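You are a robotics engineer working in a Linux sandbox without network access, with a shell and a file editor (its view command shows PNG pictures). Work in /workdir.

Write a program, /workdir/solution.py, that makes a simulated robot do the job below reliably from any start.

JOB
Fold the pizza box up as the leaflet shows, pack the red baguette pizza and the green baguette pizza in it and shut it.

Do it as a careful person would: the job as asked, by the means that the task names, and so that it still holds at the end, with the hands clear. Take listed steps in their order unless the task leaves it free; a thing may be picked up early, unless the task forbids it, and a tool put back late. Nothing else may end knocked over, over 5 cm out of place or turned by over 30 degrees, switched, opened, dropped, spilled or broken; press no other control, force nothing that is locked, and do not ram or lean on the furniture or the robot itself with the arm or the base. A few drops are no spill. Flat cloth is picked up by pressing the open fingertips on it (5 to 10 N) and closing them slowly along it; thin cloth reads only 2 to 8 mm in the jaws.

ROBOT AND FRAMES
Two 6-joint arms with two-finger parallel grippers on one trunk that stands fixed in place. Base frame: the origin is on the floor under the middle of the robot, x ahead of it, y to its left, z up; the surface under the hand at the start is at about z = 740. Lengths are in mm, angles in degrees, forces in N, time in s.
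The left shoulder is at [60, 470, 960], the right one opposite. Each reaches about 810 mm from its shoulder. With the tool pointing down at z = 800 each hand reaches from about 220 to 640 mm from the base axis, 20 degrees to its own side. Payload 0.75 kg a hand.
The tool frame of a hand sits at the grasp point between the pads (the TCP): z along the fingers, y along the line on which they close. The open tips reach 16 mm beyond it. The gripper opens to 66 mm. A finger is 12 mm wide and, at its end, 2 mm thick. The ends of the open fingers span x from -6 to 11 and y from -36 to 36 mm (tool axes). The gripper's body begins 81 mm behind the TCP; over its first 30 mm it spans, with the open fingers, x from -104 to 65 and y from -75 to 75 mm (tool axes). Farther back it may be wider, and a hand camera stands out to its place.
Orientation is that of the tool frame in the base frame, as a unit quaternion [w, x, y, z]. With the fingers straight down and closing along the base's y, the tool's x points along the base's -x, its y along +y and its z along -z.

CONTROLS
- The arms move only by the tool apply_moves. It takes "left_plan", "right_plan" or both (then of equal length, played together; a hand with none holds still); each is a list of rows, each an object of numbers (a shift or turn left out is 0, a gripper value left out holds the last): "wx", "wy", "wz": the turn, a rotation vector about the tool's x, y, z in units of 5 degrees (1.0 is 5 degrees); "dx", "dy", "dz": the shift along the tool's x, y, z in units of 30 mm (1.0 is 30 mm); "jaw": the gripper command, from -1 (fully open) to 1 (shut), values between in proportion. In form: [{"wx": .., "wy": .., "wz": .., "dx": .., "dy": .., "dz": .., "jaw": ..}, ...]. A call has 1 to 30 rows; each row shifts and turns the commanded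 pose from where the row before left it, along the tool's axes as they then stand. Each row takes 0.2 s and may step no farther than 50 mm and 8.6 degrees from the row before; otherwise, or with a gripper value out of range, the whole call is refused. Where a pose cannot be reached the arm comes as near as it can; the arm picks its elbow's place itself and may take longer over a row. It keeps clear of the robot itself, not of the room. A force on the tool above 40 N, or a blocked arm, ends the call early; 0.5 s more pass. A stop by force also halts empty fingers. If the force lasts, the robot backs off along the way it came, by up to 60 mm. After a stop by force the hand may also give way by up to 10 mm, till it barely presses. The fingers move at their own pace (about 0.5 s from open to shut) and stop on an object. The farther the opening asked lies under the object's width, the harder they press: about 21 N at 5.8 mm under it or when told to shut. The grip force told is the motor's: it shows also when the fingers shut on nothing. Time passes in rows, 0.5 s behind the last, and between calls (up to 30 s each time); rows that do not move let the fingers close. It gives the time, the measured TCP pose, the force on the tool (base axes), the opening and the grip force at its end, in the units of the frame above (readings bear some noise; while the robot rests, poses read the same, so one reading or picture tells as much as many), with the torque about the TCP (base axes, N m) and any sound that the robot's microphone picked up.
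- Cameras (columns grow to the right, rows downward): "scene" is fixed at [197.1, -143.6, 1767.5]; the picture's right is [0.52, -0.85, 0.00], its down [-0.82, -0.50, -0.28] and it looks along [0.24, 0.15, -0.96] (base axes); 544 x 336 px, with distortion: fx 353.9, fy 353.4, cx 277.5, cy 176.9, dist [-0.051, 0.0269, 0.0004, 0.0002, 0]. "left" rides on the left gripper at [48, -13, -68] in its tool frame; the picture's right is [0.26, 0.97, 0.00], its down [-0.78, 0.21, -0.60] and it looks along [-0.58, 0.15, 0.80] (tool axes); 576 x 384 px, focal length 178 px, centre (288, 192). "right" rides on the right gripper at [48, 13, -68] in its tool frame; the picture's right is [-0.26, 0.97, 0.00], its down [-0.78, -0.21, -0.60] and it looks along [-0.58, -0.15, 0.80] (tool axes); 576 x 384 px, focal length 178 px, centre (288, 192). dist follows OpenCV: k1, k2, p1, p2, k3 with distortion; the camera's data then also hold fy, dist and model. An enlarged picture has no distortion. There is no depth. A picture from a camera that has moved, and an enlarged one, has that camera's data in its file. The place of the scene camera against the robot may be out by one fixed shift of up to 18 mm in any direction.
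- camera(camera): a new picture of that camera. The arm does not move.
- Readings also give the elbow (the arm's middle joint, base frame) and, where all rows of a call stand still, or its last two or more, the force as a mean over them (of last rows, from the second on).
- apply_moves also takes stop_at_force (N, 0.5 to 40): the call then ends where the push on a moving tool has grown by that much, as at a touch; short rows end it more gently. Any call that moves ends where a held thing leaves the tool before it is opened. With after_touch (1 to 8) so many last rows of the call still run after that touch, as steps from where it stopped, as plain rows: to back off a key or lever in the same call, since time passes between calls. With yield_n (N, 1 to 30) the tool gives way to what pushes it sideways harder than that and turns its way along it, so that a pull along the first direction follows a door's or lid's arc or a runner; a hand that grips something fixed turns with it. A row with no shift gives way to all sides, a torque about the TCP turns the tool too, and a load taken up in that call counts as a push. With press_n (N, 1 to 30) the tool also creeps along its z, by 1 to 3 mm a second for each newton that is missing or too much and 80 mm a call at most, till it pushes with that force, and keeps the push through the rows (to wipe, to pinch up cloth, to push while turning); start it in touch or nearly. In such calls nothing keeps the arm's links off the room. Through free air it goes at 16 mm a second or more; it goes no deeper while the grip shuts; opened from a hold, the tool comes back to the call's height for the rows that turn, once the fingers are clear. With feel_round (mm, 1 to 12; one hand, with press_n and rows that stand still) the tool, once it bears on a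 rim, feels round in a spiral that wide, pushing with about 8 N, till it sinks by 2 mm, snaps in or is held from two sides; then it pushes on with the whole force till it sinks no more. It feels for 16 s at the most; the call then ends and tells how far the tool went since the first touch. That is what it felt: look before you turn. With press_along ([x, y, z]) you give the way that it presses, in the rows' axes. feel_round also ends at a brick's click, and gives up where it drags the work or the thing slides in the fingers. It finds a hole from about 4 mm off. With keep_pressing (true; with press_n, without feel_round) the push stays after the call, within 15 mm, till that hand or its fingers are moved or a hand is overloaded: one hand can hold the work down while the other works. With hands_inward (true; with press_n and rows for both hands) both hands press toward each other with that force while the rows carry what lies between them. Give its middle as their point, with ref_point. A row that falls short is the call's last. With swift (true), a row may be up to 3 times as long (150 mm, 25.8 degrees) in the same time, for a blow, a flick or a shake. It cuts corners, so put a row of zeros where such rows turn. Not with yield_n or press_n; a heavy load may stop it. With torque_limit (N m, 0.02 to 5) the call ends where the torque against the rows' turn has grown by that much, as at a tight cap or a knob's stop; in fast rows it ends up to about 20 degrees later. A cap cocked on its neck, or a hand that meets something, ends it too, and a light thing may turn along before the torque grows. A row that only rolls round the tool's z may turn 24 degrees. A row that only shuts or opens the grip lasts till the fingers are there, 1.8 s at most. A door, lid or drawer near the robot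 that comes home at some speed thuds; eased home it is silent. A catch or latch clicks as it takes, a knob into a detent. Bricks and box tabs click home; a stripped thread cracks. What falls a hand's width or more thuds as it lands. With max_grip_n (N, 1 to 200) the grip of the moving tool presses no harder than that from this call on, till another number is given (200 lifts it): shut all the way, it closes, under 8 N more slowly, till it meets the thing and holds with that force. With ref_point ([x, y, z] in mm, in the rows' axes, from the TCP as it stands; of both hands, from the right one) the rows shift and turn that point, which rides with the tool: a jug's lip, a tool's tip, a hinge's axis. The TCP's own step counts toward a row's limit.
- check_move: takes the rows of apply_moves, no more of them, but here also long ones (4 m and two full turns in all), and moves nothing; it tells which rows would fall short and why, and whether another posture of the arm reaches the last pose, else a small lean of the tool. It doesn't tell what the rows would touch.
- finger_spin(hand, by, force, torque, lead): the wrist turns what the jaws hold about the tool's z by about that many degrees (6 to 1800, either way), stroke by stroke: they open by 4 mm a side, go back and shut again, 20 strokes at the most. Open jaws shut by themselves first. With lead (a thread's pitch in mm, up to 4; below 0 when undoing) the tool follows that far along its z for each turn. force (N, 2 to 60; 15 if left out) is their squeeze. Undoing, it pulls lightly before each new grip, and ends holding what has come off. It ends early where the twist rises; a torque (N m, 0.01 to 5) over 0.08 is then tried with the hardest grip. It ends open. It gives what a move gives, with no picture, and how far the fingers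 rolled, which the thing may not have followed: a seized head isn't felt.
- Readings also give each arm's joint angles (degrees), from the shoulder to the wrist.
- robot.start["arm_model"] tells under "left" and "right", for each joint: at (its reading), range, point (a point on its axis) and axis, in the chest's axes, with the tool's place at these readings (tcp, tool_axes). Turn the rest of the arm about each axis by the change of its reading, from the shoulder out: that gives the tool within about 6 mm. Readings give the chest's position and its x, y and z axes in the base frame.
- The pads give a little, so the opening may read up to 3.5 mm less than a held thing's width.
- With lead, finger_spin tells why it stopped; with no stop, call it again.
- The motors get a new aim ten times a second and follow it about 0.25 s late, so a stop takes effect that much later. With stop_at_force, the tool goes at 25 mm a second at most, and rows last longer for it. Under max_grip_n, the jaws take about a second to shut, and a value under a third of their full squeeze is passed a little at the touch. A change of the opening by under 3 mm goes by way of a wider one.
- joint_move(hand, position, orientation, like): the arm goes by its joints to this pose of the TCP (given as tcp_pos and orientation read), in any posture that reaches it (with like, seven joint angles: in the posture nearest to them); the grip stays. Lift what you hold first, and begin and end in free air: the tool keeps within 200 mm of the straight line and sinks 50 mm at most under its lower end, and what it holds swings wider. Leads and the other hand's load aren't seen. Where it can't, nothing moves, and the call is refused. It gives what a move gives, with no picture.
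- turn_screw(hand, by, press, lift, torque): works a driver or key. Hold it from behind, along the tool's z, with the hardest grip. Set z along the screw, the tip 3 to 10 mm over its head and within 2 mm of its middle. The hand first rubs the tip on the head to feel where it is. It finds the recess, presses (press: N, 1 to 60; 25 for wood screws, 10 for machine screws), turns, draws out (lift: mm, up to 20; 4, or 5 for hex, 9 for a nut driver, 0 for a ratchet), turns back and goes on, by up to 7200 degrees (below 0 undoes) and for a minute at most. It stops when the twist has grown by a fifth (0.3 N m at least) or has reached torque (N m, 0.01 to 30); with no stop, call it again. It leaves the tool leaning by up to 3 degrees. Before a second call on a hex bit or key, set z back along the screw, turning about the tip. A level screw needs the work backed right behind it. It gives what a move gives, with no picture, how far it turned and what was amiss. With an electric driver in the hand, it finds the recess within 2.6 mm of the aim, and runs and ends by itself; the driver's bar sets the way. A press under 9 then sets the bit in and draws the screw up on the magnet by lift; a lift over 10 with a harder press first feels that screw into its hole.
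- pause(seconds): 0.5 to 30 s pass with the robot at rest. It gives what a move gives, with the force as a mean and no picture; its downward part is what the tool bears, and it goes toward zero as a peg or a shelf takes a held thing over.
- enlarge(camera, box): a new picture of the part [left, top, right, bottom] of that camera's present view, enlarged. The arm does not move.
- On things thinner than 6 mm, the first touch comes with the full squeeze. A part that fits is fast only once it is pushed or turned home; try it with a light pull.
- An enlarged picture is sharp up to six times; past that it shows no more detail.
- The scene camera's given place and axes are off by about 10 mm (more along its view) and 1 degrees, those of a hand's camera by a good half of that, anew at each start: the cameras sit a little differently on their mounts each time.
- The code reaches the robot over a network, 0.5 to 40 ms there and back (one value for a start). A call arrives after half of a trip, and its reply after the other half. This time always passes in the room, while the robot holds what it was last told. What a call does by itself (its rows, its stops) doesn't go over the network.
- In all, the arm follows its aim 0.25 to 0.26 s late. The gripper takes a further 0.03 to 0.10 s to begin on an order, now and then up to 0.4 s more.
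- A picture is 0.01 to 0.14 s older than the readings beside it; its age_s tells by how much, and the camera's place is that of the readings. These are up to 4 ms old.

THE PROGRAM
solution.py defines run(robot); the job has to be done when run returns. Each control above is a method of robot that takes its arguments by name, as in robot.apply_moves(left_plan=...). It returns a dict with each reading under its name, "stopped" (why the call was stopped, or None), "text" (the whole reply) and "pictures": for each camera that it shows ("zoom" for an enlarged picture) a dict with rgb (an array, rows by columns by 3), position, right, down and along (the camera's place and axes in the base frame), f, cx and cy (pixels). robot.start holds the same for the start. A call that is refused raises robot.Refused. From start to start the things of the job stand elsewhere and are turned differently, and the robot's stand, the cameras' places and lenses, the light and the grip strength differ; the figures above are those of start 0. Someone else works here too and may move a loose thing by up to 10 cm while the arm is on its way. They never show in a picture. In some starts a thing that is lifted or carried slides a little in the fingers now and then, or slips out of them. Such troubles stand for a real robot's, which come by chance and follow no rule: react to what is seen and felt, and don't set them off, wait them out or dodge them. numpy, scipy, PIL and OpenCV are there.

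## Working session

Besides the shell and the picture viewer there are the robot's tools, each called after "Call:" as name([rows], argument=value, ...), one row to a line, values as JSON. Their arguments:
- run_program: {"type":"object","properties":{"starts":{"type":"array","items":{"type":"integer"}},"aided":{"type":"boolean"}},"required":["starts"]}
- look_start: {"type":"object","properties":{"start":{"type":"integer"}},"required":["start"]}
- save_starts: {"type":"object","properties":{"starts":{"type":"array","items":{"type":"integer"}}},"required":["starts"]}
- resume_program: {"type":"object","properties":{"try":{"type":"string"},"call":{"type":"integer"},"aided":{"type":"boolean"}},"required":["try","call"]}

Start 0 reads:
time_s: 0.0
left_tcp_pos: [341.6, 88.5, 987.2]
left_orientation: [-0.007, 0.003, 1.0, 0.009]
left_ft_force: [0.9, 0.1, 0.2]
left_wrist_torque: [0.0, 0.05, 0.02]
left_opening: 66.0
left_finger_force: 0.1
left_joint angles: [53.6, 24.7, 0.0, 69.3, 0.1, 87.3, 53.2]
left_elbow: [164.9, 324.7, 1207.6]
right_tcp_pos: [445.1, -392.0, 969.3]
right_orientation: [-0.01, -0.002, 1.0, -0.002]
right_ft_force: [0.3, 0.3, 0.2]
right_wrist_torque: [0.03, 0.04, 0.0]
right_opening: 66.0
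right_finger_force: 0.0
right_joint angles: [11.4, 9.2, 0.0, 95.7, 0.0, 76.2, 11.2]
right_elbow: [166.4, -447.5, 1247.5]
chest position: [-0.1, 0.1, 959.9]
chest axes: [[1.0, 0.0, 0.0], [0.0, 1.0, 0.0], [0.0, 0.0, 1.0]]
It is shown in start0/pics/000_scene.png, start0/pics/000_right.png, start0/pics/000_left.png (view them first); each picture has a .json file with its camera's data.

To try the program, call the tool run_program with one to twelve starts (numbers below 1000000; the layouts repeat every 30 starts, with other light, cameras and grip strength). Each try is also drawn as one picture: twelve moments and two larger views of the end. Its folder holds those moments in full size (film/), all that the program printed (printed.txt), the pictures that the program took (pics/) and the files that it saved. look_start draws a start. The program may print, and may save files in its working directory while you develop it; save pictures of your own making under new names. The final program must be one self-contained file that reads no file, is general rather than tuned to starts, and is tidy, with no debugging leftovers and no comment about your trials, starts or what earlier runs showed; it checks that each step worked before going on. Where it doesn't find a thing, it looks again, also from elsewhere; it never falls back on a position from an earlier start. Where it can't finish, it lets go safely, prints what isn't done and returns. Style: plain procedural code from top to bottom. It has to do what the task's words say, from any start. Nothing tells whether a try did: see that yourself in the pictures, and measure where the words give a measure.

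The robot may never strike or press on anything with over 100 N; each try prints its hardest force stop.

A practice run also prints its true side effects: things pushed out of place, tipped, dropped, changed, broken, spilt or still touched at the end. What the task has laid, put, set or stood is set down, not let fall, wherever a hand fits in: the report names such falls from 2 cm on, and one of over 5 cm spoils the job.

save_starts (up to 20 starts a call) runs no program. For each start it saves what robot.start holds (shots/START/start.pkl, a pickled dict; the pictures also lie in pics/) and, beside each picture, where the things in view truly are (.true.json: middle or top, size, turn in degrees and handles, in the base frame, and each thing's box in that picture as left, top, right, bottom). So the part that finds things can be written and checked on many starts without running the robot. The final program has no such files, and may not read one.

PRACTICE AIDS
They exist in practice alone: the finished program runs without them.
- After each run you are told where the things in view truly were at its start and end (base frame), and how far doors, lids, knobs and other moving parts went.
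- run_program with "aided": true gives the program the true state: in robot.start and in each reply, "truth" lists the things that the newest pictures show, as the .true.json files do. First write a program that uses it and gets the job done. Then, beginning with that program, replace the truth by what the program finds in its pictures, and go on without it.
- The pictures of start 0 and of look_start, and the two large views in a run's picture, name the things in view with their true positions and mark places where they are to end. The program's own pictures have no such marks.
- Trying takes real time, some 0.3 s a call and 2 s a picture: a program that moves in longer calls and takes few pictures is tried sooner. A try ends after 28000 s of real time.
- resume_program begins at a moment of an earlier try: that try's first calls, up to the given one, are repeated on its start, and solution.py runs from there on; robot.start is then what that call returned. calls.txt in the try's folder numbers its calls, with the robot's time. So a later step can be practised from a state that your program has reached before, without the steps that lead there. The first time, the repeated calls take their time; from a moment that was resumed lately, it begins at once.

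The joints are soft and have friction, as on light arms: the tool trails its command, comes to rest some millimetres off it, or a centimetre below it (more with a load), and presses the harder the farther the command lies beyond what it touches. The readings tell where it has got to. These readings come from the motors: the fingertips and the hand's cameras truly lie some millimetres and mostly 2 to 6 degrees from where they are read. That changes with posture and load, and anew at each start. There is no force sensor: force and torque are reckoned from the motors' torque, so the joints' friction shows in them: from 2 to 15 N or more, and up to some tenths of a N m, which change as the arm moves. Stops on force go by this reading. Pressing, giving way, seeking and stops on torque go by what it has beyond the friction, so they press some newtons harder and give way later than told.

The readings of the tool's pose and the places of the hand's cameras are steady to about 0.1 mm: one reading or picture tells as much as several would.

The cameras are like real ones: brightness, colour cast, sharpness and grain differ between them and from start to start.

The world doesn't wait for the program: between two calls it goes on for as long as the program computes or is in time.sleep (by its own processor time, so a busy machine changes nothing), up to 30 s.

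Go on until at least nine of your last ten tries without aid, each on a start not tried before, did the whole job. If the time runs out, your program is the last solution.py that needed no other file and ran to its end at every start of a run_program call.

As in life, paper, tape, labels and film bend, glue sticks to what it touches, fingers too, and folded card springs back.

```bash
cd /workdir; ls -laR . | head -50; cat start0/pics/*.json; nproc; free -g; python3 -c "import numpy, scipy, cv2, PIL; print(numpy.__version__, scipy.__version__, cv2.__version__, PIL.__version__)"
```

```text
.:
total 16
drwxr-xr-x  4 agent agent 4096 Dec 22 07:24 .
drwxr-xr-x 22 root  root  4096 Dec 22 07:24 ..
drwxr-xr-x  2 agent agent 4096 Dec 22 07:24 pics
drwxr-xr-x  3 agent agent 4096 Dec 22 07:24 start0

./pics:
total 8
drwxr-xr-x 2 agent agent 4096 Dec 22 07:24 .
drwxr-xr-x 4 agent agent 4096 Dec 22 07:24 ..

./start0:
total 12
drwxr-xr-x 3 agent agent 4096 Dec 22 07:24 .
drwxr-xr-x 4 agent agent 4096 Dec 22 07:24 ..
drwxr-xr-x 2 agent agent 4096 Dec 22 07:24 pics

./start0/pics:
total 848
drwxr-xr-x 2 agent agent   4096 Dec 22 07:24 .
drwxr-xr-x 3 agent agent   4096 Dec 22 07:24 ..
-rw-r--r-- 1 agent agent    195 Jan  1  1970 000_left.json
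-rw-r--r-- 1 agent agent 295340 Jan  1  1970 000_left.png
-rw-r--r-- 1 agent agent    199 Jan  1  1970 000_right.json
-rw-r--r-- 1 agent agent 270441 Jan  1  1970 000_right.png
-rw-r--r-- 1 agent agent    274 Jan  1  1970 000_scene.json
-rw-r--r-- 1 agent agent 272851 Jan  1  1970 000_scene.png
{"position": [295.4, 74.2, 1056.5], "right": [-0.2493, 0.9682, 0.0203], "down": [0.7849, 0.1898, 0.5898], "along": [0.5672, 0.1629, -0.8073], "f": 178.2, "cx": 288.0, "cy": 192.0, "age_s": 0.028}{"position": [398.2, -379.9, 1038.1], "right": [0.2541, 0.9672, -0.0082], "down": [0.7868, -0.2018, 0.5834], "along": [0.5625, -0.1547, -0.8122], "f": 178.2, "cx": 288.0, "cy": 192.0, "age_s": 0.031}{"position": [197.1, -143.6, 1767.5], "right": [0.5202, -0.8541, 0.0], "down": [-0.8198, -0.4993, -0.2806], "along": [0.2396, 0.1459, -0.9598], "f": 353.9, "cx": 277.5, "cy": 176.9, "fy": 353.4, "dist": [-0.051, 0.0269, 0.0004, 0.0002, 0], "model": "radial", "age_s": 0.084}2
               total        used        free      shared  buff/cache   available
Mem:               3           0           3           0           0           3
Swap:              0           0           0
2.3.5 1.16.1 4.12.0 12.3.0
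```

View /workdir/start0/pics/000_scene.png

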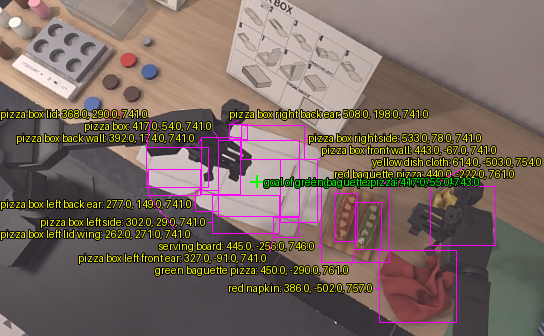

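View /workdir/start0/pics/000_right.png

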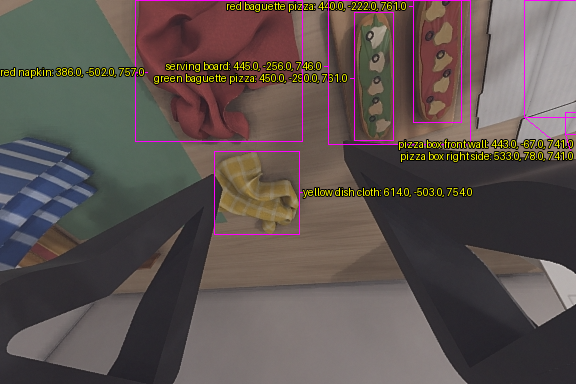

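View /workdir/start0/pics/000_left.png

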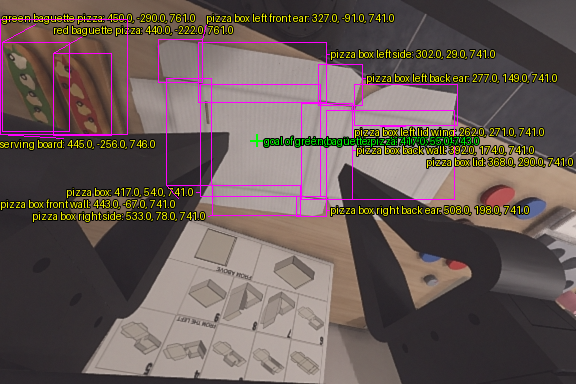

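Call:
save_starts(starts=[0,1,2,3,4,5,6,7,8,9,10,11,12,13,14,15,16,17,18,19])

```text
shots/0: start.pkl, pics/000_scene.true.json, pics/000_right.true.json, pics/000_left.true.json
shots/1: start.pkl, pics/000_scene.true.json, pics/000_right.true.json, pics/000_left.true.json
shots/2: start.pkl, pics/000_scene.true.json, pics/000_right.true.json, pics/000_left.true.json
shots/3: start.pkl, pics/000_scene.true.json, pics/000_right.true.json, pics/000_left.true.json
shots/4: start.pkl, pics/000_scene.true.json, pics/000_right.true.json, pics/000_left.true.json
shots/5: start.pkl, pics/000_scene.true.json, pics/000_right.true.json, pics/000_left.true.json
shots/6: start.pkl, pics/000_scene.true.json, pics/000_right.true.json, pics/000_left.true.json
shots/7: start.pkl, pics/000_scene.true.json, pics/000_right.true.json, pics/000_left.true.json
shots/8: start.pkl, pics/000_scene.true.json, pics/000_right.true.json, pics/000_left.true.json
shots/9: start.pkl, pics/000_scene.true.json, pics/000_right.true.json, pics/000_left.true.json
shots/10: start.pkl, pics/000_scene.true.json, pics/000_right.true.json, pics/000_left.true.json
shots/11: start.pkl, pics/000_scene.true.json, pics/000_right.true.json, pics/000_left.true.json
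shots/12: start.pkl, pics/000_scene.true.json, pics/000_right.true.json, pics/000_left.true.json
shots/13: start.pkl, pics/000_scene.true.json, pics/000_right.true.json, pics/000_left.true.json
shots/14: start.pkl, pics/000_scene.true.json, pics/000_right.true.json, pics/000_left.true.json
shots/15: start.pkl, pics/000_scene.true.json, pics/000_right.true.json, pics/000_left.true.json
shots/16: start.pkl, pics/000_scene.true.json, pics/000_right.true.json, pics/000_left.true.json
shots/17: start.pkl, pics/000_scene.true.json, pics/000_right.true.json, pics/000_left.true.json
shots/18: start.pkl, pics/000_scene.true.json, pics/000_right.true.json, pics/000_left.true.json
shots/19: start.pkl, pics/000_scene.true.json, pics/000_right.true.json, pics/000_left.true.json
```

```bash
cd /workdir; ls -R shots | head -30; cat shots/0/pics/*scene*.true.json
```

```text
shots:
0
1
10
11
12
13
14
15
16
17
18
19
2
3
4
5
6
7
8
9

shots/0:
pics
start.pkl

shots/0/pics:
000_left.json
000_left.png
000_left.true.json
{"time_s": 0.0, "things": [{"name": "pizza box", "centre": [417.0, 54.0, 741.0], "size": [183.0, 193.0, 3.0], "yaw": 12.0, "tilt": 0, "foot_top_z": [740.0, 743.0], "box": [218, 140, 299, 216]}, {"name": "red baguette pizza", "centre": [440.0, -222.0, 761.0], "size": [43.0, 142.0, 18.0], "yaw": 101.0, "tilt": 0, "foot_top_z": [752.0, 769.0], "box": [334, 193, 357, 241]}, {"name": "pizza box inside", "top": [417.0, 55.0, 743.0], "size": [156.0, 156.0], "yaw": 12.0}, {"name": "green baguette pizza", "centre": [450.0, -290.0, 761.0], "size": [43.0, 142.0, 18.0], "yaw": 96.0, "tilt": 0, "foot_top_z": [752.0, 769.0], "box": [355, 202, 381, 249]}, {"name": "red napkin", "centre": [386.0, -502.0, 757.0], "corners": [[267.0, -492.0, 746.0], [366.0, -586.0, 749.0], [479.0, -514.0, 743.0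], [423.0, -379.0, 741.0]], "top_z": 793.0, "own_corners": [[403.0, -572.0, 741.0], [484.0, -477.0, 764.0], [423.0, -379.0, 741.0], [307.0, -512.0, 741.0]], "lies_open": 0.34, "box": [379, 250, 456, 322]}, {"name": "pizza box left side", "centre": [302.0, 29.0, 741.0], "moves": "turns", "axis": [-0.21, 0.98, 0.0], "pivot": [328.0, 35.0, 741.0], "now": 0.0, "shut_open": [90.0, 0.0], "box": [212, 195, 279, 233]}, {"name": "pizza box left back ear", "centre": [277.0, 149.0, 741.0], "handles": [[282.0, 174.0, 741.0]], "moves": "turns", "axis": [0.98, 0.21, 0.0], "pivot": [282.0, 120.0, 741.0], "now": 0.0, "shut_open": [90.0, 0.0], "box": [195, 190, 218, 211]}, {"name": "serving board", "centre": [445.0, -256.0, 746.0], "size": [140.0, 190.0, 12.0], "yaw": 98.0, "tilt": 0, "foot_top_z": [740.0, 752.0], "box": [321, 183, 389, 262]}, {"name": "pizza box back wall", "centre": [392.0, 174.0, 741.0], "moves": "turns", "axis": [0.98, 0.21, 0.0], "pivot": [398.0, 148.0, 741.0], "now": -0.0, "shut_open": [90.0, 0.0], "box": [201, 137, 240, 194]}, {"name": "yellow dish cloth", "centre": [614.0, -503.0, 754.0], "corners": [[511.0, -477.0, 741.0], [588.0, -618.0, 742.0], [714.0, -504.0, 751.0], [638.0, -424.0, 746.0]], "top_z": 786.0, "own_corners": [[714.0, -504.0, 751.0], [663.0, -465.0, 741.0], [511.0, -477.0, 741.0], [633.0, -617.0, 742.0]], "lies_open": 0.37, "box": [430, 186, 495, 245]}, {"name": "pizza box left front ear", "centre": [327.0, -91.0, 741.0], "handles": [[342.0, -111.0, 741.0]], "moves": "turns", "axis": [-0.98, -0.21, 0.0], "pivot": [320.0, -62.0, 741.0], "now": -0.0, "shut_open": [90.0, 0.0], "box": [273, 217, 298, 237]}, {"name": "pizza box front wall", "centre": [443.0, -67.0, 741.0], "moves": "turns", "axis": [-0.98, -0.21, 0.0], "pivot": [437.0, -41.0, 741.0],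 "now": -0.0, "shut_open": [90.0, 0.0], "box": [280, 159, 317, 222]}, {"name": "pizza box right side", "centre": [533.0, 78.0, 741.0], "moves": "turns", "axis": [0.21, -0.98, 0.0], "pivot": [507.0, 72.0, 741.0], "now": 0.0, "shut_open": [90.0, 0.0], "box": [241, 125, 304, 159]}, {"name": "pizza box left lid wing", "centre": [262.0, 271.0, 741.0], "handles": [[243.0, 280.0, 741.0]], "moves": "turns", "axis": [-0.21, 0.98, 0.0], "pivot": [283.0, 272.0, 741.0], "now": 0.0, "shut_open": [90.0, 0.0], "box": [148, 169, 200, 195]}, {"name": "pizza box right back ear", "centre": [508.0, 198.0, 741.0], "handles": [[499.0, 219.0, 741.0]], "moves": "turns", "axis": [0.98, 0.21, 0.0], "pivot": [514.0, 169.0, 741.0], "now": 0.0, "shut_open": [90.0, 0.0], "box": [229, 124, 247, 139]}, {"name": "pizza box lid", "centre": [368.0, 290.0, 741.0], "moves": "turns", "axis": [0.98, 0.21, 0.0], "pivot": [387.0, 200.0, 741.0], "now": 0.0, "shut_open": [90.0, 0.0], "box": [146, 147, 208, 187]}]}
```

```bash
cd /workdir; python3 -c "
import json,pickle
for c in ['scene','left','right']:
    d=json.load(open(f'shots/0/pics/000_{c}.true.json'))
    print(c)
    for t in d['things']: print('  ',t)
s=pickle.load(open('shots/0/start.pkl','rb'))
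for k,v in s.items():
    if k!='pictures': print(k,v)
print(s['pictures']['scene'].keys())
"
```

```text
scene
   {'name': 'pizza box', 'centre': [417.0, 54.0, 741.0], 'size': [183.0, 193.0, 3.0], 'yaw': 12.0, 'tilt': 0, 'foot_top_z': [740.0, 743.0], 'box': [218, 140, 299, 216]}
   {'name': 'red baguette pizza', 'centre': [440.0, -222.0, 761.0], 'size': [43.0, 142.0, 18.0], 'yaw': 101.0, 'tilt': 0, 'foot_top_z': [752.0, 769.0], 'box': [334, 193, 357, 241]}
   {'name': 'pizza box inside', 'top': [417.0, 55.0, 743.0], 'size': [156.0, 156.0], 'yaw': 12.0}
   {'name': 'green baguette pizza', 'centre': [450.0, -290.0, 761.0], 'size': [43.0, 142.0, 18.0], 'yaw': 96.0, 'tilt': 0, 'foot_top_z': [752.0, 769.0], 'box': [355, 202, 381, 249]}
   {'name': 'red napkin', 'centre': [386.0, -502.0, 757.0], 'corners': [[267.0, -492.0, 746.0], [366.0, -586.0, 749.0], [479.0, -514.0, 743.0], [423.0, -379.0, 741.0]], 'top_z': 793.0, 'own_corners': [[403.0, -572.0, 741.0], [484.0, -477.0, 764.0], [423.0, -379.0, 741.0], [307.0, -512.0, 741.0]], 'lies_open': 0.34, 'box': [379, 250, 456, 322]}
   {'name': 'pizza box left side', 'centre': [302.0, 29.0, 741.0], 'moves': 'turns', 'axis': [-0.21, 0.98, 0.0], 'pivot': [328.0, 35.0, 741.0], 'now': 0.0, 'shut_open': [90.0, 0.0], 'box': [212, 195, 279, 233]}
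   {'name': 'pizza box left back ear', 'centre': [277.0, 149.0, 741.0], 'handles': [[282.0, 174.0, 741.0]], 'moves': 'turns', 'axis': [0.98, 0.21, 0.0], 'pivot': [282.0, 120.0, 741.0], 'now': 0.0, 'shut_open': [90.0, 0.0], 'box': [195, 190, 218, 211]}
   {'name': 'serving board', 'centre': [445.0, -256.0, 746.0], 'size': [140.0, 190.0, 12.0], 'yaw': 98.0, 'tilt': 0, 'foot_top_z': [740.0, 752.0], 'box': [321, 183, 389, 262]}
   {'name': 'pizza box back wall', 'centre': [392.0, 174.0, 741.0], 'moves': 'turns', 'axis': [0.98, 0.21, 0.0], 'pivot': [398.0, 148.0, 741.0], 'now': -0.0, 'shut_open': [90.0, 0.0], 'box': [201, 137, 240, 194]}
   {'name': 'yellow dish cloth', 'centre': [614.0, -503.0, 754.0], 'corners': [[511.0, -477.0, 741.0], [588.0, -618.0, 742.0], [714.0, -504.0, 751.0], [638.0, -424.0, 746.0]], 'top_z': 786.0, 'own_corners': [[714.0, -504.0, 751.0], [663.0, -465.0, 741.0], [511.0, -477.0, 741.0], [633.0, -617.0, 742.0]], 'lies_open': 0.37, 'box': [430, 186, 495, 245]}
   {'name': 'pizza box left front ear', 'centre': [327.0, -91.0, 741.0], 'handles': [[342.0, -111.0, 741.0]], 'moves': 'turns', 'axis': [-0.98, -0.21, 0.0], 'pivot': [320.0, -62.0, 741.0], 'now': -0.0, 'shut_open': [90.0, 0.0], 'box': [273, 217, 298, 237]}
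   {'name': 'pizza box front wall', 'centre': [443.0, -67.0, 741.0], 'moves': 'turns', 'axis': [-0.98, -0.21, 0.0], 'pivot': [437.0, -41.0, 741.0], 'now': -0.0, 'shut_open': [90.0, 0.0], 'box': [280, 159, 317, 222]}
   {'name': 'pizza box right side', 'centre': [533.0, 78.0, 741.0], 'moves': 'turns', 'axis': [0.21, -0.98, 0.0], 'pivot': [507.0, 72.0, 741.0], 'now': 0.0, 'shut_open': [90.0, 0.0], 'box': [241, 125, 304, 159]}
   {'name': 'pizza box left lid wing', 'centre': [262.0, 271.0, 741.0], 'handles': [[243.0, 280.0, 741.0]], 'moves': 'turns', 'axis': [-0.21, 0.98, 0.0], 'pivot': [283.0, 272.0, 741.0], 'now': 0.0, 'shut_open': [90.0, 0.0], 'box': [148, 169, 200, 195]}
   {'name': 'pizza box right back ear', 'centre': [508.0, 198.0, 741.0], 'handles': [[499.0, 219.0, 741.0]], 'moves': 'turns', 'axis': [0.98, 0.21, 0.0], 'pivot': [514.0, 169.0, 741.0], 'now': 0.0, 'shut_open': [90.0, 0.0], 'box': [229, 124, 247, 139]}
   {'name': 'pizza box lid', 'centre': [368.0, 290.0, 741.0], 'moves': 'turns', 'axis': [0.98, 0.21, 0.0], 'pivot': [387.0, 200.0, 741.0], 'now': 0.0, 'shut_open': [90.0, 0.0], 'box': [146, 147, 208, 187]}
left
   {'name': 'pizza box', 'centre': [417.0, 54.0, 741.0], 'size': [183.0, 193.0, 3.0], 'yaw': 12.0, 'tilt': 0, 'foot_top_z': [740.0, 743.0], 'box': [200, 84, 320, 196]}
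   {'name': 'red baguette pizza', 'centre': [440.0, -222.0, 761.0], 'size': [43.0, 142.0, 18.0], 'yaw': 101.0, 'tilt': 0, 'foot_top_z': [752.0, 769.0], 'box': [53, 53, 111, 135]}
   {'name': 'pizza box inside', 'top': [417.0, 55.0, 743.0], 'size': [156.0, 156.0], 'yaw': 12.0}
   {'name': 'green baguette pizza', 'centre': [450.0, -290.0, 761.0], 'size': [43.0, 142.0, 18.0], 'yaw': 96.0, 'tilt': 0, 'foot_top_z': [752.0, 769.0], 'box': [2, 42, 69, 131]}
   {'name': 'red napkin', 'centre': [386.0, -502.0, 757.0], 'corners': [[267.0, -492.0, 746.0], [366.0, -586.0, 749.0], [479.0, -514.0, 743.0], [423.0, -379.0, 741.0]], 'top_z': 793.0, 'own_corners': [[403.0, -572.0, 741.0], [484.0, -477.0, 764.0], [423.0, -379.0, 741.0], [307.0, -512.0, 741.0]], 'lies_open': 0.34}
   {'name': 'pizza box left side', 'centre': [302.0, 29.0, 741.0], 'moves': 'turns', 'axis': [-0.21, 0.98, 0.0], 'pivot': [328.0, 35.0, 741.0], 'now': 0.0, 'shut_open': [90.0, 0.0], 'box': [198, 42, 326, 102]}
   {'name': 'pizza box left back ear', 'centre': [277.0, 149.0, 741.0], 'handles': [[282.0, 174.0, 741.0]], 'moves': 'turns', 'axis': [0.98, 0.21, 0.0], 'pivot': [282.0, 120.0, 741.0], 'now': 0.0, 'shut_open': [90.0, 0.0], 'box': [318, 64, 362, 105]}
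   {'name': 'serving board', 'centre': [445.0, -256.0, 746.0], 'size': [140.0, 190.0, 12.0], 'yaw': 98.0, 'tilt': 0, 'foot_top_z': [740.0, 752.0], 'box': [0, 19, 127, 134]}
   {'name': 'pizza box back wall', 'centre': [392.0, 174.0, 741.0], 'moves': 'turns', 'axis': [0.98, 0.21, 0.0], 'pivot': [398.0, 148.0, 741.0], 'now': -0.0, 'shut_open': [90.0, 0.0], 'box': [301, 103, 352, 199]}
   {'name': 'yellow dish cloth', 'centre': [614.0, -503.0, 754.0], 'corners': [[511.0, -477.0, 741.0], [588.0, -618.0, 742.0], [714.0, -504.0, 751.0], [638.0, -424.0, 746.0]], 'top_z': 786.0, 'own_corners': [[714.0, -504.0, 751.0], [663.0, -465.0, 741.0], [511.0, -477.0, 741.0], [633.0, -617.0, 742.0]], 'lies_open': 0.37}
   {'name': 'pizza box left front ear', 'centre': [327.0, -91.0, 741.0], 'handles': [[342.0, -111.0, 741.0]], 'moves': 'turns', 'axis': [-0.98, -0.21, 0.0], 'pivot': [320.0, -62.0, 741.0], 'now': -0.0, 'shut_open': [90.0, 0.0], 'box': [158, 39, 202, 82]}
   {'name': 'pizza box front wall', 'centre': [443.0, -67.0, 741.0], 'moves': 'turns', 'axis': [-0.98, -0.21, 0.0], 'pivot': [437.0, -41.0, 741.0], 'now': -0.0, 'shut_open': [90.0, 0.0], 'box': [166, 78, 211, 185]}
   {'name': 'pizza box right side', 'centre': [533.0, 78.0, 741.0], 'moves': 'turns', 'axis': [0.21, -0.98, 0.0], 'pivot': [507.0, 72.0, 741.0], 'now': 0.0, 'shut_open': [90.0, 0.0], 'box': [212, 185, 300, 215]}
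   {'name': 'pizza box left lid wing', 'centre': [262.0, 271.0, 741.0], 'handles': [[243.0, 280.0, 741.0]], 'moves': 'turns', 'axis': [-0.21, 0.98, 0.0], 'pivot': [283.0, 272.0, 741.0], 'now': 0.0, 'shut_open': [90.0, 0.0], 'box': [354, 84, 457, 125]}
   {'name': 'pizza box right back ear', 'centre': [508.0, 198.0, 741.0], 'handles': [[499.0, 219.0, 741.0]], 'moves': 'turns', 'axis': [0.98, 0.21, 0.0], 'pivot': [514.0, 169.0, 741.0], 'now': 0.0, 'shut_open': [90.0, 0.0], 'box': [296, 196, 326, 216]}
   {'name': 'pizza box lid', 'centre': [368.0, 290.0, 741.0], 'moves': 'turns', 'axis': [0.98, 0.21, 0.0], 'pivot': [387.0, 200.0, 741.0], 'now': 0.0, 'shut_open': [90.0, 0.0], 'box': [326, 110, 454, 199]}
right
   {'name': 'pizza box', 'centre': [417.0, 54.0, 741.0], 'size': [183.0, 193.0, 3.0], 'yaw': 12.0, 'tilt': 0, 'foot_top_z': [740.0, 743.0]}
   {'name': 'red baguette pizza', 'centre': [440.0, -222.0, 761.0], 'size': [43.0, 142.0, 18.0], 'yaw': 101.0, 'tilt': 0, 'foot_top_z': [752.0, 769.0], 'box': [413, 0, 461, 122]}
   {'name': 'pizza box inside', 'top': [417.0, 55.0, 743.0], 'size': [156.0, 156.0], 'yaw': 12.0}
   {'name': 'green baguette pizza', 'centre': [450.0, -290.0, 761.0], 'size': [43.0, 142.0, 18.0], 'yaw': 96.0, 'tilt': 0, 'foot_top_z': [752.0, 769.0], 'box': [354, 12, 393, 140]}
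   {'name': 'red napkin', 'centre': [386.0, -502.0, 757.0], 'corners': [[267.0, -492.0, 746.0], [366.0, -586.0, 749.0], [479.0, -514.0, 743.0], [423.0, -379.0, 741.0]], 'top_z': 793.0, 'own_corners': [[403.0, -572.0, 741.0], [484.0, -477.0, 764.0], [423.0, -379.0, 741.0], [307.0, -512.0, 741.0]], 'lies_open': 0.34, 'box': [135, 0, 302, 141]}
   {'name': 'pizza box left side', 'centre': [302.0, 29.0, 741.0], 'moves': 'turns', 'axis': [-0.21, 0.98, 0.0], 'pivot': [328.0, 35.0, 741.0], 'now': 0.0, 'shut_open': [90.0, 0.0]}
   {'name': 'pizza box left back ear', 'centre': [277.0, 149.0, 741.0], 'handles': [[282.0, 174.0, 741.0]], 'moves': 'turns', 'axis': [0.98, 0.21, 0.0], 'pivot': [282.0, 120.0, 741.0], 'now': 0.0, 'shut_open': [90.0, 0.0]}
   {'name': 'serving board', 'centre': [445.0, -256.0, 746.0], 'size': [140.0, 190.0, 12.0], 'yaw': 98.0, 'tilt': 0, 'foot_top_z': [740.0, 752.0], 'box': [328, 0, 470, 144]}
   {'name': 'pizza box back wall', 'centre': [392.0, 174.0, 741.0], 'moves': 'turns', 'axis': [0.98, 0.21, 0.0], 'pivot': [398.0, 148.0, 741.0], 'now': -0.0, 'shut_open': [90.0, 0.0]}
   {'name': 'yellow dish cloth', 'centre': [614.0, -503.0, 754.0], 'corners': [[511.0, -477.0, 741.0], [588.0, -618.0, 742.0], [714.0, -504.0, 751.0], [638.0, -424.0, 746.0]], 'top_z': 786.0, 'own_corners': [[714.0, -504.0, 751.0], [663.0, -465.0, 741.0], [511.0, -477.0, 741.0], [633.0, -617.0, 742.0]], 'lies_open': 0.37, 'box': [214, 151, 299, 234]}
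   {'name': 'pizza box left front ear', 'centre': [327.0, -91.0, 741.0], 'handles': [[342.0, -111.0, 741.0]], 'moves': 'turns', 'axis': [-0.98, -0.21, 0.0], 'pivot': [320.0, -62.0, 741.0], 'now': -0.0, 'shut_open': [90.0, 0.0]}
   {'name': 'pizza box front wall', 'centre': [443.0, -67.0, 741.0], 'moves': 'turns', 'axis': [-0.98, -0.21, 0.0], 'pivot': [437.0, -41.0, 741.0], 'now': -0.0, 'shut_open': [90.0, 0.0], 'box': [524, 0, 576, 117]}
   {'name': 'pizza box right side', 'centre': [533.0, 78.0, 741.0], 'moves': 'turns', 'axis': [0.21, -0.98, 0.0], 'pivot': [507.0, 72.0, 741.0], 'now': 0.0, 'shut_open': [90.0, 0.0], 'box': [565, 112, 576, 134]}
   {'name': 'pizza box left lid wing', 'centre': [262.0, 271.0, 741.0], 'handles': [[243.0, 280.0, 741.0]], 'moves': 'turns', 'axis': [-0.21, 0.98, 0.0], 'pivot': [283.0, 272.0, 741.0], 'now': 0.0, 'shut_open': [90.0, 0.0]}
   {'name': 'pizza box right back ear', 'centre': [508.0, 198.0, 741.0], 'handles': [[499.0, 219.0, 741.0]], 'moves': 'turns', 'axis': [0.98, 0.21, 0.0], 'pivot': [514.0, 169.0, 741.0], 'now': 0.0, 'shut_open': [90.0, 0.0]}
   {'name': 'pizza box lid', 'centre': [368.0, 290.0, 741.0], 'moves': 'turns', 'axis': [0.98, 0.21, 0.0], 'pivot': [387.0, 200.0, 741.0], 'now': 0.0, 'shut_open': [90.0, 0.0]}
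stopped None
text time_s: 0.0
left_tcp_pos: [341.6, 88.5, 987.2]
left_orientation: [-0.007, 0.003, 1.0, 0.009]
left_ft_force: [0.9, 0.1, 0.2]
left_wrist_torque: [0.0, 0.05, 0.02]
left_opening: 66.0
left_finger_force: 0.1
left_joint angles: [53.6, 24.7, 0.0, 69.3, 0.1, 87.3, 53.2]
left_elbow: [164.9, 324.7, 1207.6]
right_tcp_pos: [445.1, -392.0, 969.3]
right_orientation: [-0.01, -0.002, 1.0, -0.002]
right_ft_force: [0.3, 0.3, 0.2]
right_wrist_torque: [0.03, 0.04, 0.0]
right_opening: 66.0
right_finger_force: 0.0
right_joint angles: [11.4, 9.2, 0.0, 95.7, 0.0, 76.2, 11.2]
right_elbow: [166.4, -447.5, 1247.5]
chest position: [-0.1, 0.1, 959.9]
chest axes: [[1.0, 0.0, 0.0], [0.0, 1.0, 0.0], [0.0, 0.0, 1.0]]
time_s 0.0
left_tcp_pos [341.6, 88.5, 987.2]
left_orientation [-0.007, 0.003, 1.0, 0.009]
left_ft_force [0.9, 0.1, 0.2]
left_wrist_torque [0.0, 0.05, 0.02]
left_opening 66.0
left_finger_force 0.1
left_joint angles [53.6, 24.7, 0.0, 69.3, 0.1, 87.3, 53.2]
left_elbow [164.9, 324.7, 1207.6]
right_tcp_pos [445.1, -392.0, 969.3]
right_orientation [-0.01, -0.002, 1.0, -0.002]
right_ft_force [0.3, 0.3, 0.2]
right_wrist_torque [0.03, 0.04, 0.0]
right_opening 66.0
right_finger_force 0.0
right_joint angles [11.4, 9.2, 0.0, 95.7, 0.0, 76.2, 11.2]
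right_elbow [166.4, -447.5, 1247.5]
chest position [-0.1, 0.1, 959.9]
chest axes [[1.0, 0.0, 0.0], [0.0, 1.0, 0.0], [0.0, 0.0, 1.0]]
arm_model {'left': {'at': [53.55, 24.69, 0.0, 69.29, 0.06, 87.32, 53.21], 'range': [[-175.0, 175.0], [-104.0, 70.0], [0.0, 0.0], [2.0, 178.0], [-175.0, 175.0], [-105.0, 126.0], [-175.0, 175.0]], 'point': [[60.0, 470.0, -48.1], [60.0, 470.0, 0.0], [60.0, 470.0, 0.0], [166.6, 325.7, 247.7], [285.1, 165.2, 233.8], [344.4, 84.9, 226.9], [342.9, 86.8, 122.1]], 'axis': [[0.0, 0.0, -1.0], [0.8044, 0.5941, 0.0], [0.0, 0.0, 0.0], [0.8044, 0.5941, 0.0], [-0.5927, 0.8025, 0.0694], [0.8044, 0.5941, -0.001], [0.0143, -0.0177, 0.9997]], 'slides': [False, False, False, False, False, False, False], 'tcp': [341.6, 88.5, 27.2], 'tool_axes': [[-0.9999, 0.005, 0.0136], [0.0052, 0.9998, 0.0176], [-0.0135, 0.0177, -0.9998]]}, 'right': {'at': [11.44, 9.23, 0.0, 95.72, 0.02, 76.17, 11.21], 'range': [[-175.0, 175.0], [-104.0, 70.0], [0.0, 0.0], [2.0, 178.0], [-175.0, 175.0], [-105.0, 126.0], [-175.0, 175.0]], 'point': [[60.0, -470.0, -48.0], [60.0, -470.0, 0.0], [60.0, -470.0, 0.0], [164.8, -448.8, 286.6], [354.2, -410.5, 235.0], [448.9, -391.3, 209.2], [446.9, -391.7, 104.4]], 'axis': [[0.0, 0.0, 1.0], [-0.1984, 0.9801, 0.0], [0.0, 0.0, 0.0], [-0.1984, 0.9801, 0.0], [0.9469, 0.1916, -0.258], [-0.1983, 0.9802, 0.0004], [-0.0193, -0.0035, -0.9998]], 'slides': [False, False, False, False, False, False, False], 'tcp': [445.1, -392.0, 9.4], 'tool_axes': [[-0.9998, -0.0032, 0.0185], [-0.0032, 1.0, -0.0034], [-0.0185, -0.0035, -0.9998]]}}
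dict_keys(['position', 'right', 'down', 'along', 'f', 'cx', 'cy', 'fy', 'dist', 'model', 'age_s', 'rgb'])
```

Call:
save_starts(starts=[20,21,22,23,24,25,26,27,28,29])

```text
shots/20: start.pkl, pics/000_scene.true.json, pics/000_right.true.json, pics/000_left.true.json
shots/21: start.pkl, pics/000_scene.true.json, pics/000_right.true.json, pics/000_left.true.json
shots/22: start.pkl, pics/000_scene.true.json, pics/000_right.true.json, pics/000_left.true.json
shots/23: start.pkl, pics/000_scene.true.json, pics/000_right.true.json, pics/000_left.true.json
shots/24: start.pkl, pics/000_scene.true.json, pics/000_right.true.json, pics/000_left.true.json
shots/25: start.pkl, pics/000_scene.true.json, pics/000_right.true.json, pics/000_left.true.json
shots/26: start.pkl, pics/000_scene.true.json, pics/000_right.true.json, pics/000_left.true.json
shots/27: start.pkl, pics/000_scene.true.json, pics/000_right.true.json, pics/000_left.true.json
shots/28: start.pkl, pics/000_scene.true.json, pics/000_right.true.json, pics/000_left.true.json
shots/29: start.pkl, pics/000_scene.true.json, pics/000_right.true.json, pics/000_left.true.json
```

```bash
cd /workdir; mkdir -p w; cat > w/mont.py <<'E'
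import pickle, json, numpy as np, cv2
ims=[]
for s in range(30):
    d=pickle.load(open(f'shots/{s}/start.pkl','rb'))
    im=d['pictures']['scene']['rgb'][:,:,::-1].copy()
    cv2.putText(im,str(s),(5,25),0,0.8,(0,255,255),2)
    ims.append(im)
    T={}
    for c in ['scene','left','right']:
        for t in json.load(open(f'shots/{s}/pics/000_{c}.true.json'))['things']: T[t['name']]=t
    b=T['pizza box']
    print(s,b['centre'],b['size'],b['yaw'],'lid',T['pizza box lid']['pivot'],'| red',T['red baguette pizza']['centre'],T['red baguette pizza']['yaw'],T['red baguette pizza']['size'],'green',T['green baguette pizza']['centre'],T['green baguette pizza']['yaw'], d['pictures']['scene']['position'],[k for k in T if 'pizza' not in k])
for k in range(3):
    sub=ims[k*10:k*10+10]+[np.zeros_like(ims[0])]*2
    cv2.imwrite(f'w/m{k}.png',np.vstack([np.hstack(sub[i*3:i*3+3]) for i in range(4)]))
E
python3 w/mont.py
```

```text
0 [417.0, 54.0, 741.0] [183.0, 193.0, 3.0] 12.0 lid [387.0, 200.0, 741.0] | red [440.0, -222.0, 761.0] 101.0 [43.0, 142.0, 18.0] green [450.0, -290.0, 761.0] 96.0 [ 197.1 -143.6 1767.5] ['red napkin', 'serving board', 'yellow dish cloth']
1 [397.0, 144.0, 741.0] [183.0, 193.0, 3.0] -18.0 lid [445.0, 286.0, 741.0] | red [487.0, -152.0, 761.0] 91.0 [43.0, 142.0, 18.0] green [485.0, -220.0, 761.0] 86.0 [  57.4  -12.1 2048.5] ['serving board']Traceback (most recent call last):
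  File "/workdir/w/mont.py", line 12, in <module>
    print(s,b['centre'],b['size'],b['yaw'],'lid',T['pizza box lid']['pivot'],'| red',T['red baguette pizza']['centre'],T['red baguette pizza']['yaw'],T['red baguette pizza']['size'],'green',T['green baguette pizza']['centre'],T['green baguette pizza']['yaw'], d['pictures']['scene']['position'],[k for k in T if 'pizza' not in k])
                                                 ~^^^^^^^^^^^^^^^^^
KeyError: 'pizza box lid'
```

View /workdir/w/m0.png

```text
The path /workdir/w/m0.png does not exist. Please provide a valid path.
```

```bash
cd /workdir; sed -i "s/T\['pizza box lid'\]\['pivot'\]/T.get('pizza box lid',{}).get('pivot')/" w/mont.py; python3 w/mont.py
```

```text
0 [417.0, 54.0, 741.0] [183.0, 193.0, 3.0] 12.0 lid [387.0, 200.0, 741.0] | red [440.0, -222.0, 761.0] 101.0 [43.0, 142.0, 18.0] green [450.0, -290.0, 761.0] 96.0 [ 197.1 -143.6 1767.5] ['red napkin', 'serving board', 'yellow dish cloth']
1 [397.0, 144.0, 741.0] [183.0, 193.0, 3.0] -18.0 lid [445.0, 286.0, 741.0] | red [487.0, -152.0, 761.0] 91.0 [43.0, 142.0, 18.0] green [485.0, -220.0, 761.0] 86.0 [  57.4  -12.1 2048.5] ['serving board']
2 [354.0, 122.0, 741.0] [183.0, 193.0, 3.0] -10.0 lid None | red [568.0, -178.0, 761.0] -81.0 [43.0, 142.0, 18.0] green [561.0, -110.0, 761.0] -86.0 [  18.2  147.4 1731.7] ['serving board', 'red napkin']
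3 [385.0, 139.0, 741.0] [183.0, 193.0, 3.0] 23.0 lid [326.0, 276.0, 741.0] | red [452.0, -130.0, 761.0] 92.0 [43.0, 142.0, 18.0] green [451.0, -198.0, 761.0] 87.0 [ 184.4   86.7 1781.1] ['serving board']
4 [350.0, 154.0, 741.0] [183.0, 193.0, 3.0] 17.0 lid [306.0, 297.0, 741.0] | red [501.0, -138.0, 761.0] 115.0 [43.0, 142.0, 18.0] green [527.0, -201.0, 761.0] 110.0 [ 181.2  240.5 1792.7] ['serving board']
5 [336.0, -21.0, 741.0] [183.0, 193.0, 3.0] -2.0 lid None | red [342.0, -296.0, 761.0] 105.0 [43.0, 142.0, 18.0] green [356.0, -362.0, 761.0] 100.0 [  65.5 -108.1 2076.4] ['serving board', 'red napkin', 'yellow dish cloth']
6 [484.0, 218.0, 741.0] [183.0, 193.0, 3.0] -5.0 lid None | red [408.0, -109.0, 761.0] 5.0 [43.0, 142.0, 18.0] green [340.0, -110.0, 761.0] 0.0 [ 275.4  499.6 1702.6] ['serving board', 'red napkin']
7 [454.0, 203.0, 741.0] [183.0, 193.0, 3.0] 0.0 lid None | red [377.0, -86.0, 761.0] 63.0 [43.0, 142.0, 18.0] green [342.0, -145.0, 761.0] 58.0 [-133.4 1092.5 1544.5] ['serving board', 'red napkin', 'yellow dish cloth']
8 [409.0, 123.0, 741.0] [183.0, 193.0, 3.0] -4.0 lid None | red [485.0, -225.0, 761.0] 1.0 [43.0, 142.0, 18.0] green [417.0, -222.0, 761.0] -4.0 [ 260.1  -68.  1742.4] ['serving board', 'red napkin']
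9 [494.0, 224.0, 741.0] [183.0, 193.0, 3.0] 12.0 lid [463.0, 370.0, 741.0] | red [402.0, -88.0, 761.0] 88.0 [43.0, 142.0, 18.0] green [396.0, -155.0, 761.0] 83.0 [  84.1  116.4 1721.3] ['serving board', 'red napkin']
10 [375.0, 142.0, 741.0] [183.0, 193.0, 3.0] 12.0 lid [345.0, 289.0, 741.0] | red [425.0, -188.0, 761.0] -88.0 [43.0, 142.0, 18.0] green [427.0, -120.0, 761.0] -93.0 [2.1690e+02 1.4000e+00 1.7624e+03] ['serving board']
11 [393.0, 154.0, 741.0] [183.0, 193.0, 3.0] -21.0 lid None | red [489.0, -135.0, 761.0] 78.0 [43.0, 142.0, 18.0] green [471.0, -201.0, 761.0] 73.0 [ 205.2   51.8 1745.9] ['serving board', 'red napkin']
12 [377.0, 116.0, 741.0] [183.0, 193.0, 3.0] -8.0 lid None | red [392.0, -172.0, 761.0] 84.0 [43.0, 142.0, 18.0] green [381.0, -239.0, 761.0] 79.0 [  73.6   -3.9 1715.1] ['serving board', 'red napkin', 'yellow dish cloth']
13 [483.0, 198.0, 741.0] [183.0, 193.0, 3.0] -6.0 lid None | red [549.0, -104.0, 761.0] 90.0 [43.0, 142.0, 18.0] green [545.0, -172.0, 761.0] 85.0 [ 123.3 -275.8 1903.7] ['red napkin', 'divider']
14 [380.0, 130.0, 741.0] [183.0, 193.0, 3.0] 35.0 lid [295.0, 253.0, 741.0] | red [354.0, -154.0, 761.0] 99.0 [43.0, 142.0, 18.0] green [362.0, -221.0, 761.0] 94.0 [ 117.2   23.  1800.8] ['serving board', 'red napkin']
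15 [362.0, 83.0, 741.0] [183.0, 193.0, 3.0] 6.0 lid [347.0, 232.0, 741.0] | red [530.0, -154.0, 761.0] 122.0 [43.0, 142.0, 18.0] green [563.0, -214.0, 761.0] 117.0 [ 269.4   -9.5 1770.9] ['serving board']
16 [396.0, 220.0, 741.0] [183.0, 193.0, 3.0] 18.0 lid None | red [526.0, -116.0, 761.0] 10.0 [43.0, 142.0, 18.0] green [458.0, -125.0, 761.0] 5.0 [ 198.4   74.9 1777.5] ['serving board', 'red napkin']
17 [348.0, 57.0, 741.0] [183.0, 193.0, 3.0] -12.0 lid None | red [404.0, -217.0, 761.0] 92.0 [43.0, 142.0, 18.0] green [403.0, -285.0, 761.0] 87.0 [ -11.5   18.9 2081.4] ['serving board', 'red napkin']
18 [335.0, 122.0, 741.0] [183.0, 193.0, 3.0] 5.0 lid [321.0, 271.0, 741.0] | red [360.0, -152.0, 761.0] 83.0 [43.0, 142.0, 18.0] green [348.0, -219.0, 761.0] 78.0 [ 122.9  221.5 1782.6] ['serving board']
19 [433.0, 90.0, 741.0] [183.0, 193.0, 3.0] 4.0 lid [422.0, 239.0, 741.0] | red [528.0, -293.0, 761.0] -67.0 [43.0, 142.0, 18.0] green [504.0, -229.0, 761.0] -72.0 [  87.2  160.2 1723.4] []
20 [514.0, 245.0, 741.0] [183.0, 193.0, 3.0] -17.0 lid [557.0, 388.0, 741.0] | red [394.0, -65.0, 761.0] 96.0 [43.0, 142.0, 18.0] green [398.0, -133.0, 761.0] 91.0 [ 298.3  231.5 1783.6] ['serving board']
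21 [493.0, 181.0, 741.0] [183.0, 193.0, 3.0] -18.0 lid [541.0, 323.0, 741.0] | red [501.0, -133.0, 761.0] 103.0 [43.0, 142.0, 18.0] green [513.0, -200.0, 761.0] 98.0 [-185.6 -604.5 2054.3] []
22 [382.0, 96.0, 741.0] [183.0, 193.0, 3.0] 2.0 lid [378.0, 245.0, 741.0] | red [612.0, -184.0, 761.0] -52.0 [43.0, 142.0, 18.0] green [573.0, -129.0, 761.0] -57.0 [ 238.3  -89.7 1950.9] []
23 [368.0, 83.0, 741.0] [183.0, 193.0, 3.0] 25.0 lid [305.0, 218.0, 741.0] | red [487.0, -228.0, 761.0] 124.0 [43.0, 142.0, 18.0] green [522.0, -286.0, 761.0] 119.0 [8.0000e-01 1.1200e+02 1.7494e+03] ['serving board']
24 [373.0, 101.0, 741.0] [183.0, 193.0, 3.0] -18.0 lid [419.0, 243.0, 741.0] | red [488.0, -137.0, 761.0] 112.0 [43.0, 142.0, 18.0] green [510.0, -201.0, 761.0] 107.0 [ 161.5   74.8 1731.9] []
25 [361.0, 79.0, 741.0] [183.0, 193.0, 3.0] -14.0 lid None | red [549.0, -278.0, 761.0] 53.0 [43.0, 142.0, 18.0] green [506.0, -330.0, 761.0] 48.0 [  81.6   50.1 1761.8] ['serving board', 'red napkin']
26 [356.0, 86.0, 741.0] [183.0, 193.0, 3.0] 18.0 lid [308.0, 228.0, 741.0] | red [513.0, -253.0, 761.0] -77.0 [43.0, 142.0, 18.0] green [501.0, -187.0, 761.0] -82.0 [  30.2  103.5 1735.6] ['serving board']
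27 [476.0, 216.0, 741.0] [183.0, 193.0, 3.0] -18.0 lid None | red [379.0, -83.0, 761.0] 105.0 [43.0, 142.0, 18.0] green [393.0, -150.0, 761.0] 100.0 [ 191.  -163.7 2003.1] ['divider', 'divider stand']
28 [427.0, 247.0, 741.0] [183.0, 193.0, 3.0] -8.0 lid None | red [406.0, -94.0, 761.0] 95.0 [43.0, 142.0, 18.0] green [408.0, -162.0, 761.0] 90.0 [ 323.5  487.3 1730.1] ['serving board', 'red napkin']
29 [426.0, 96.0, 741.0] [183.0, 193.0, 3.0] -13.0 lid None | red [553.0, -252.0, 761.0] 75.0 [43.0, 142.0, 18.0] green [532.0, -317.0, 761.0] 70.0 [-102.9 -331.7 1469.3] ['serving board', 'red napkin']
```

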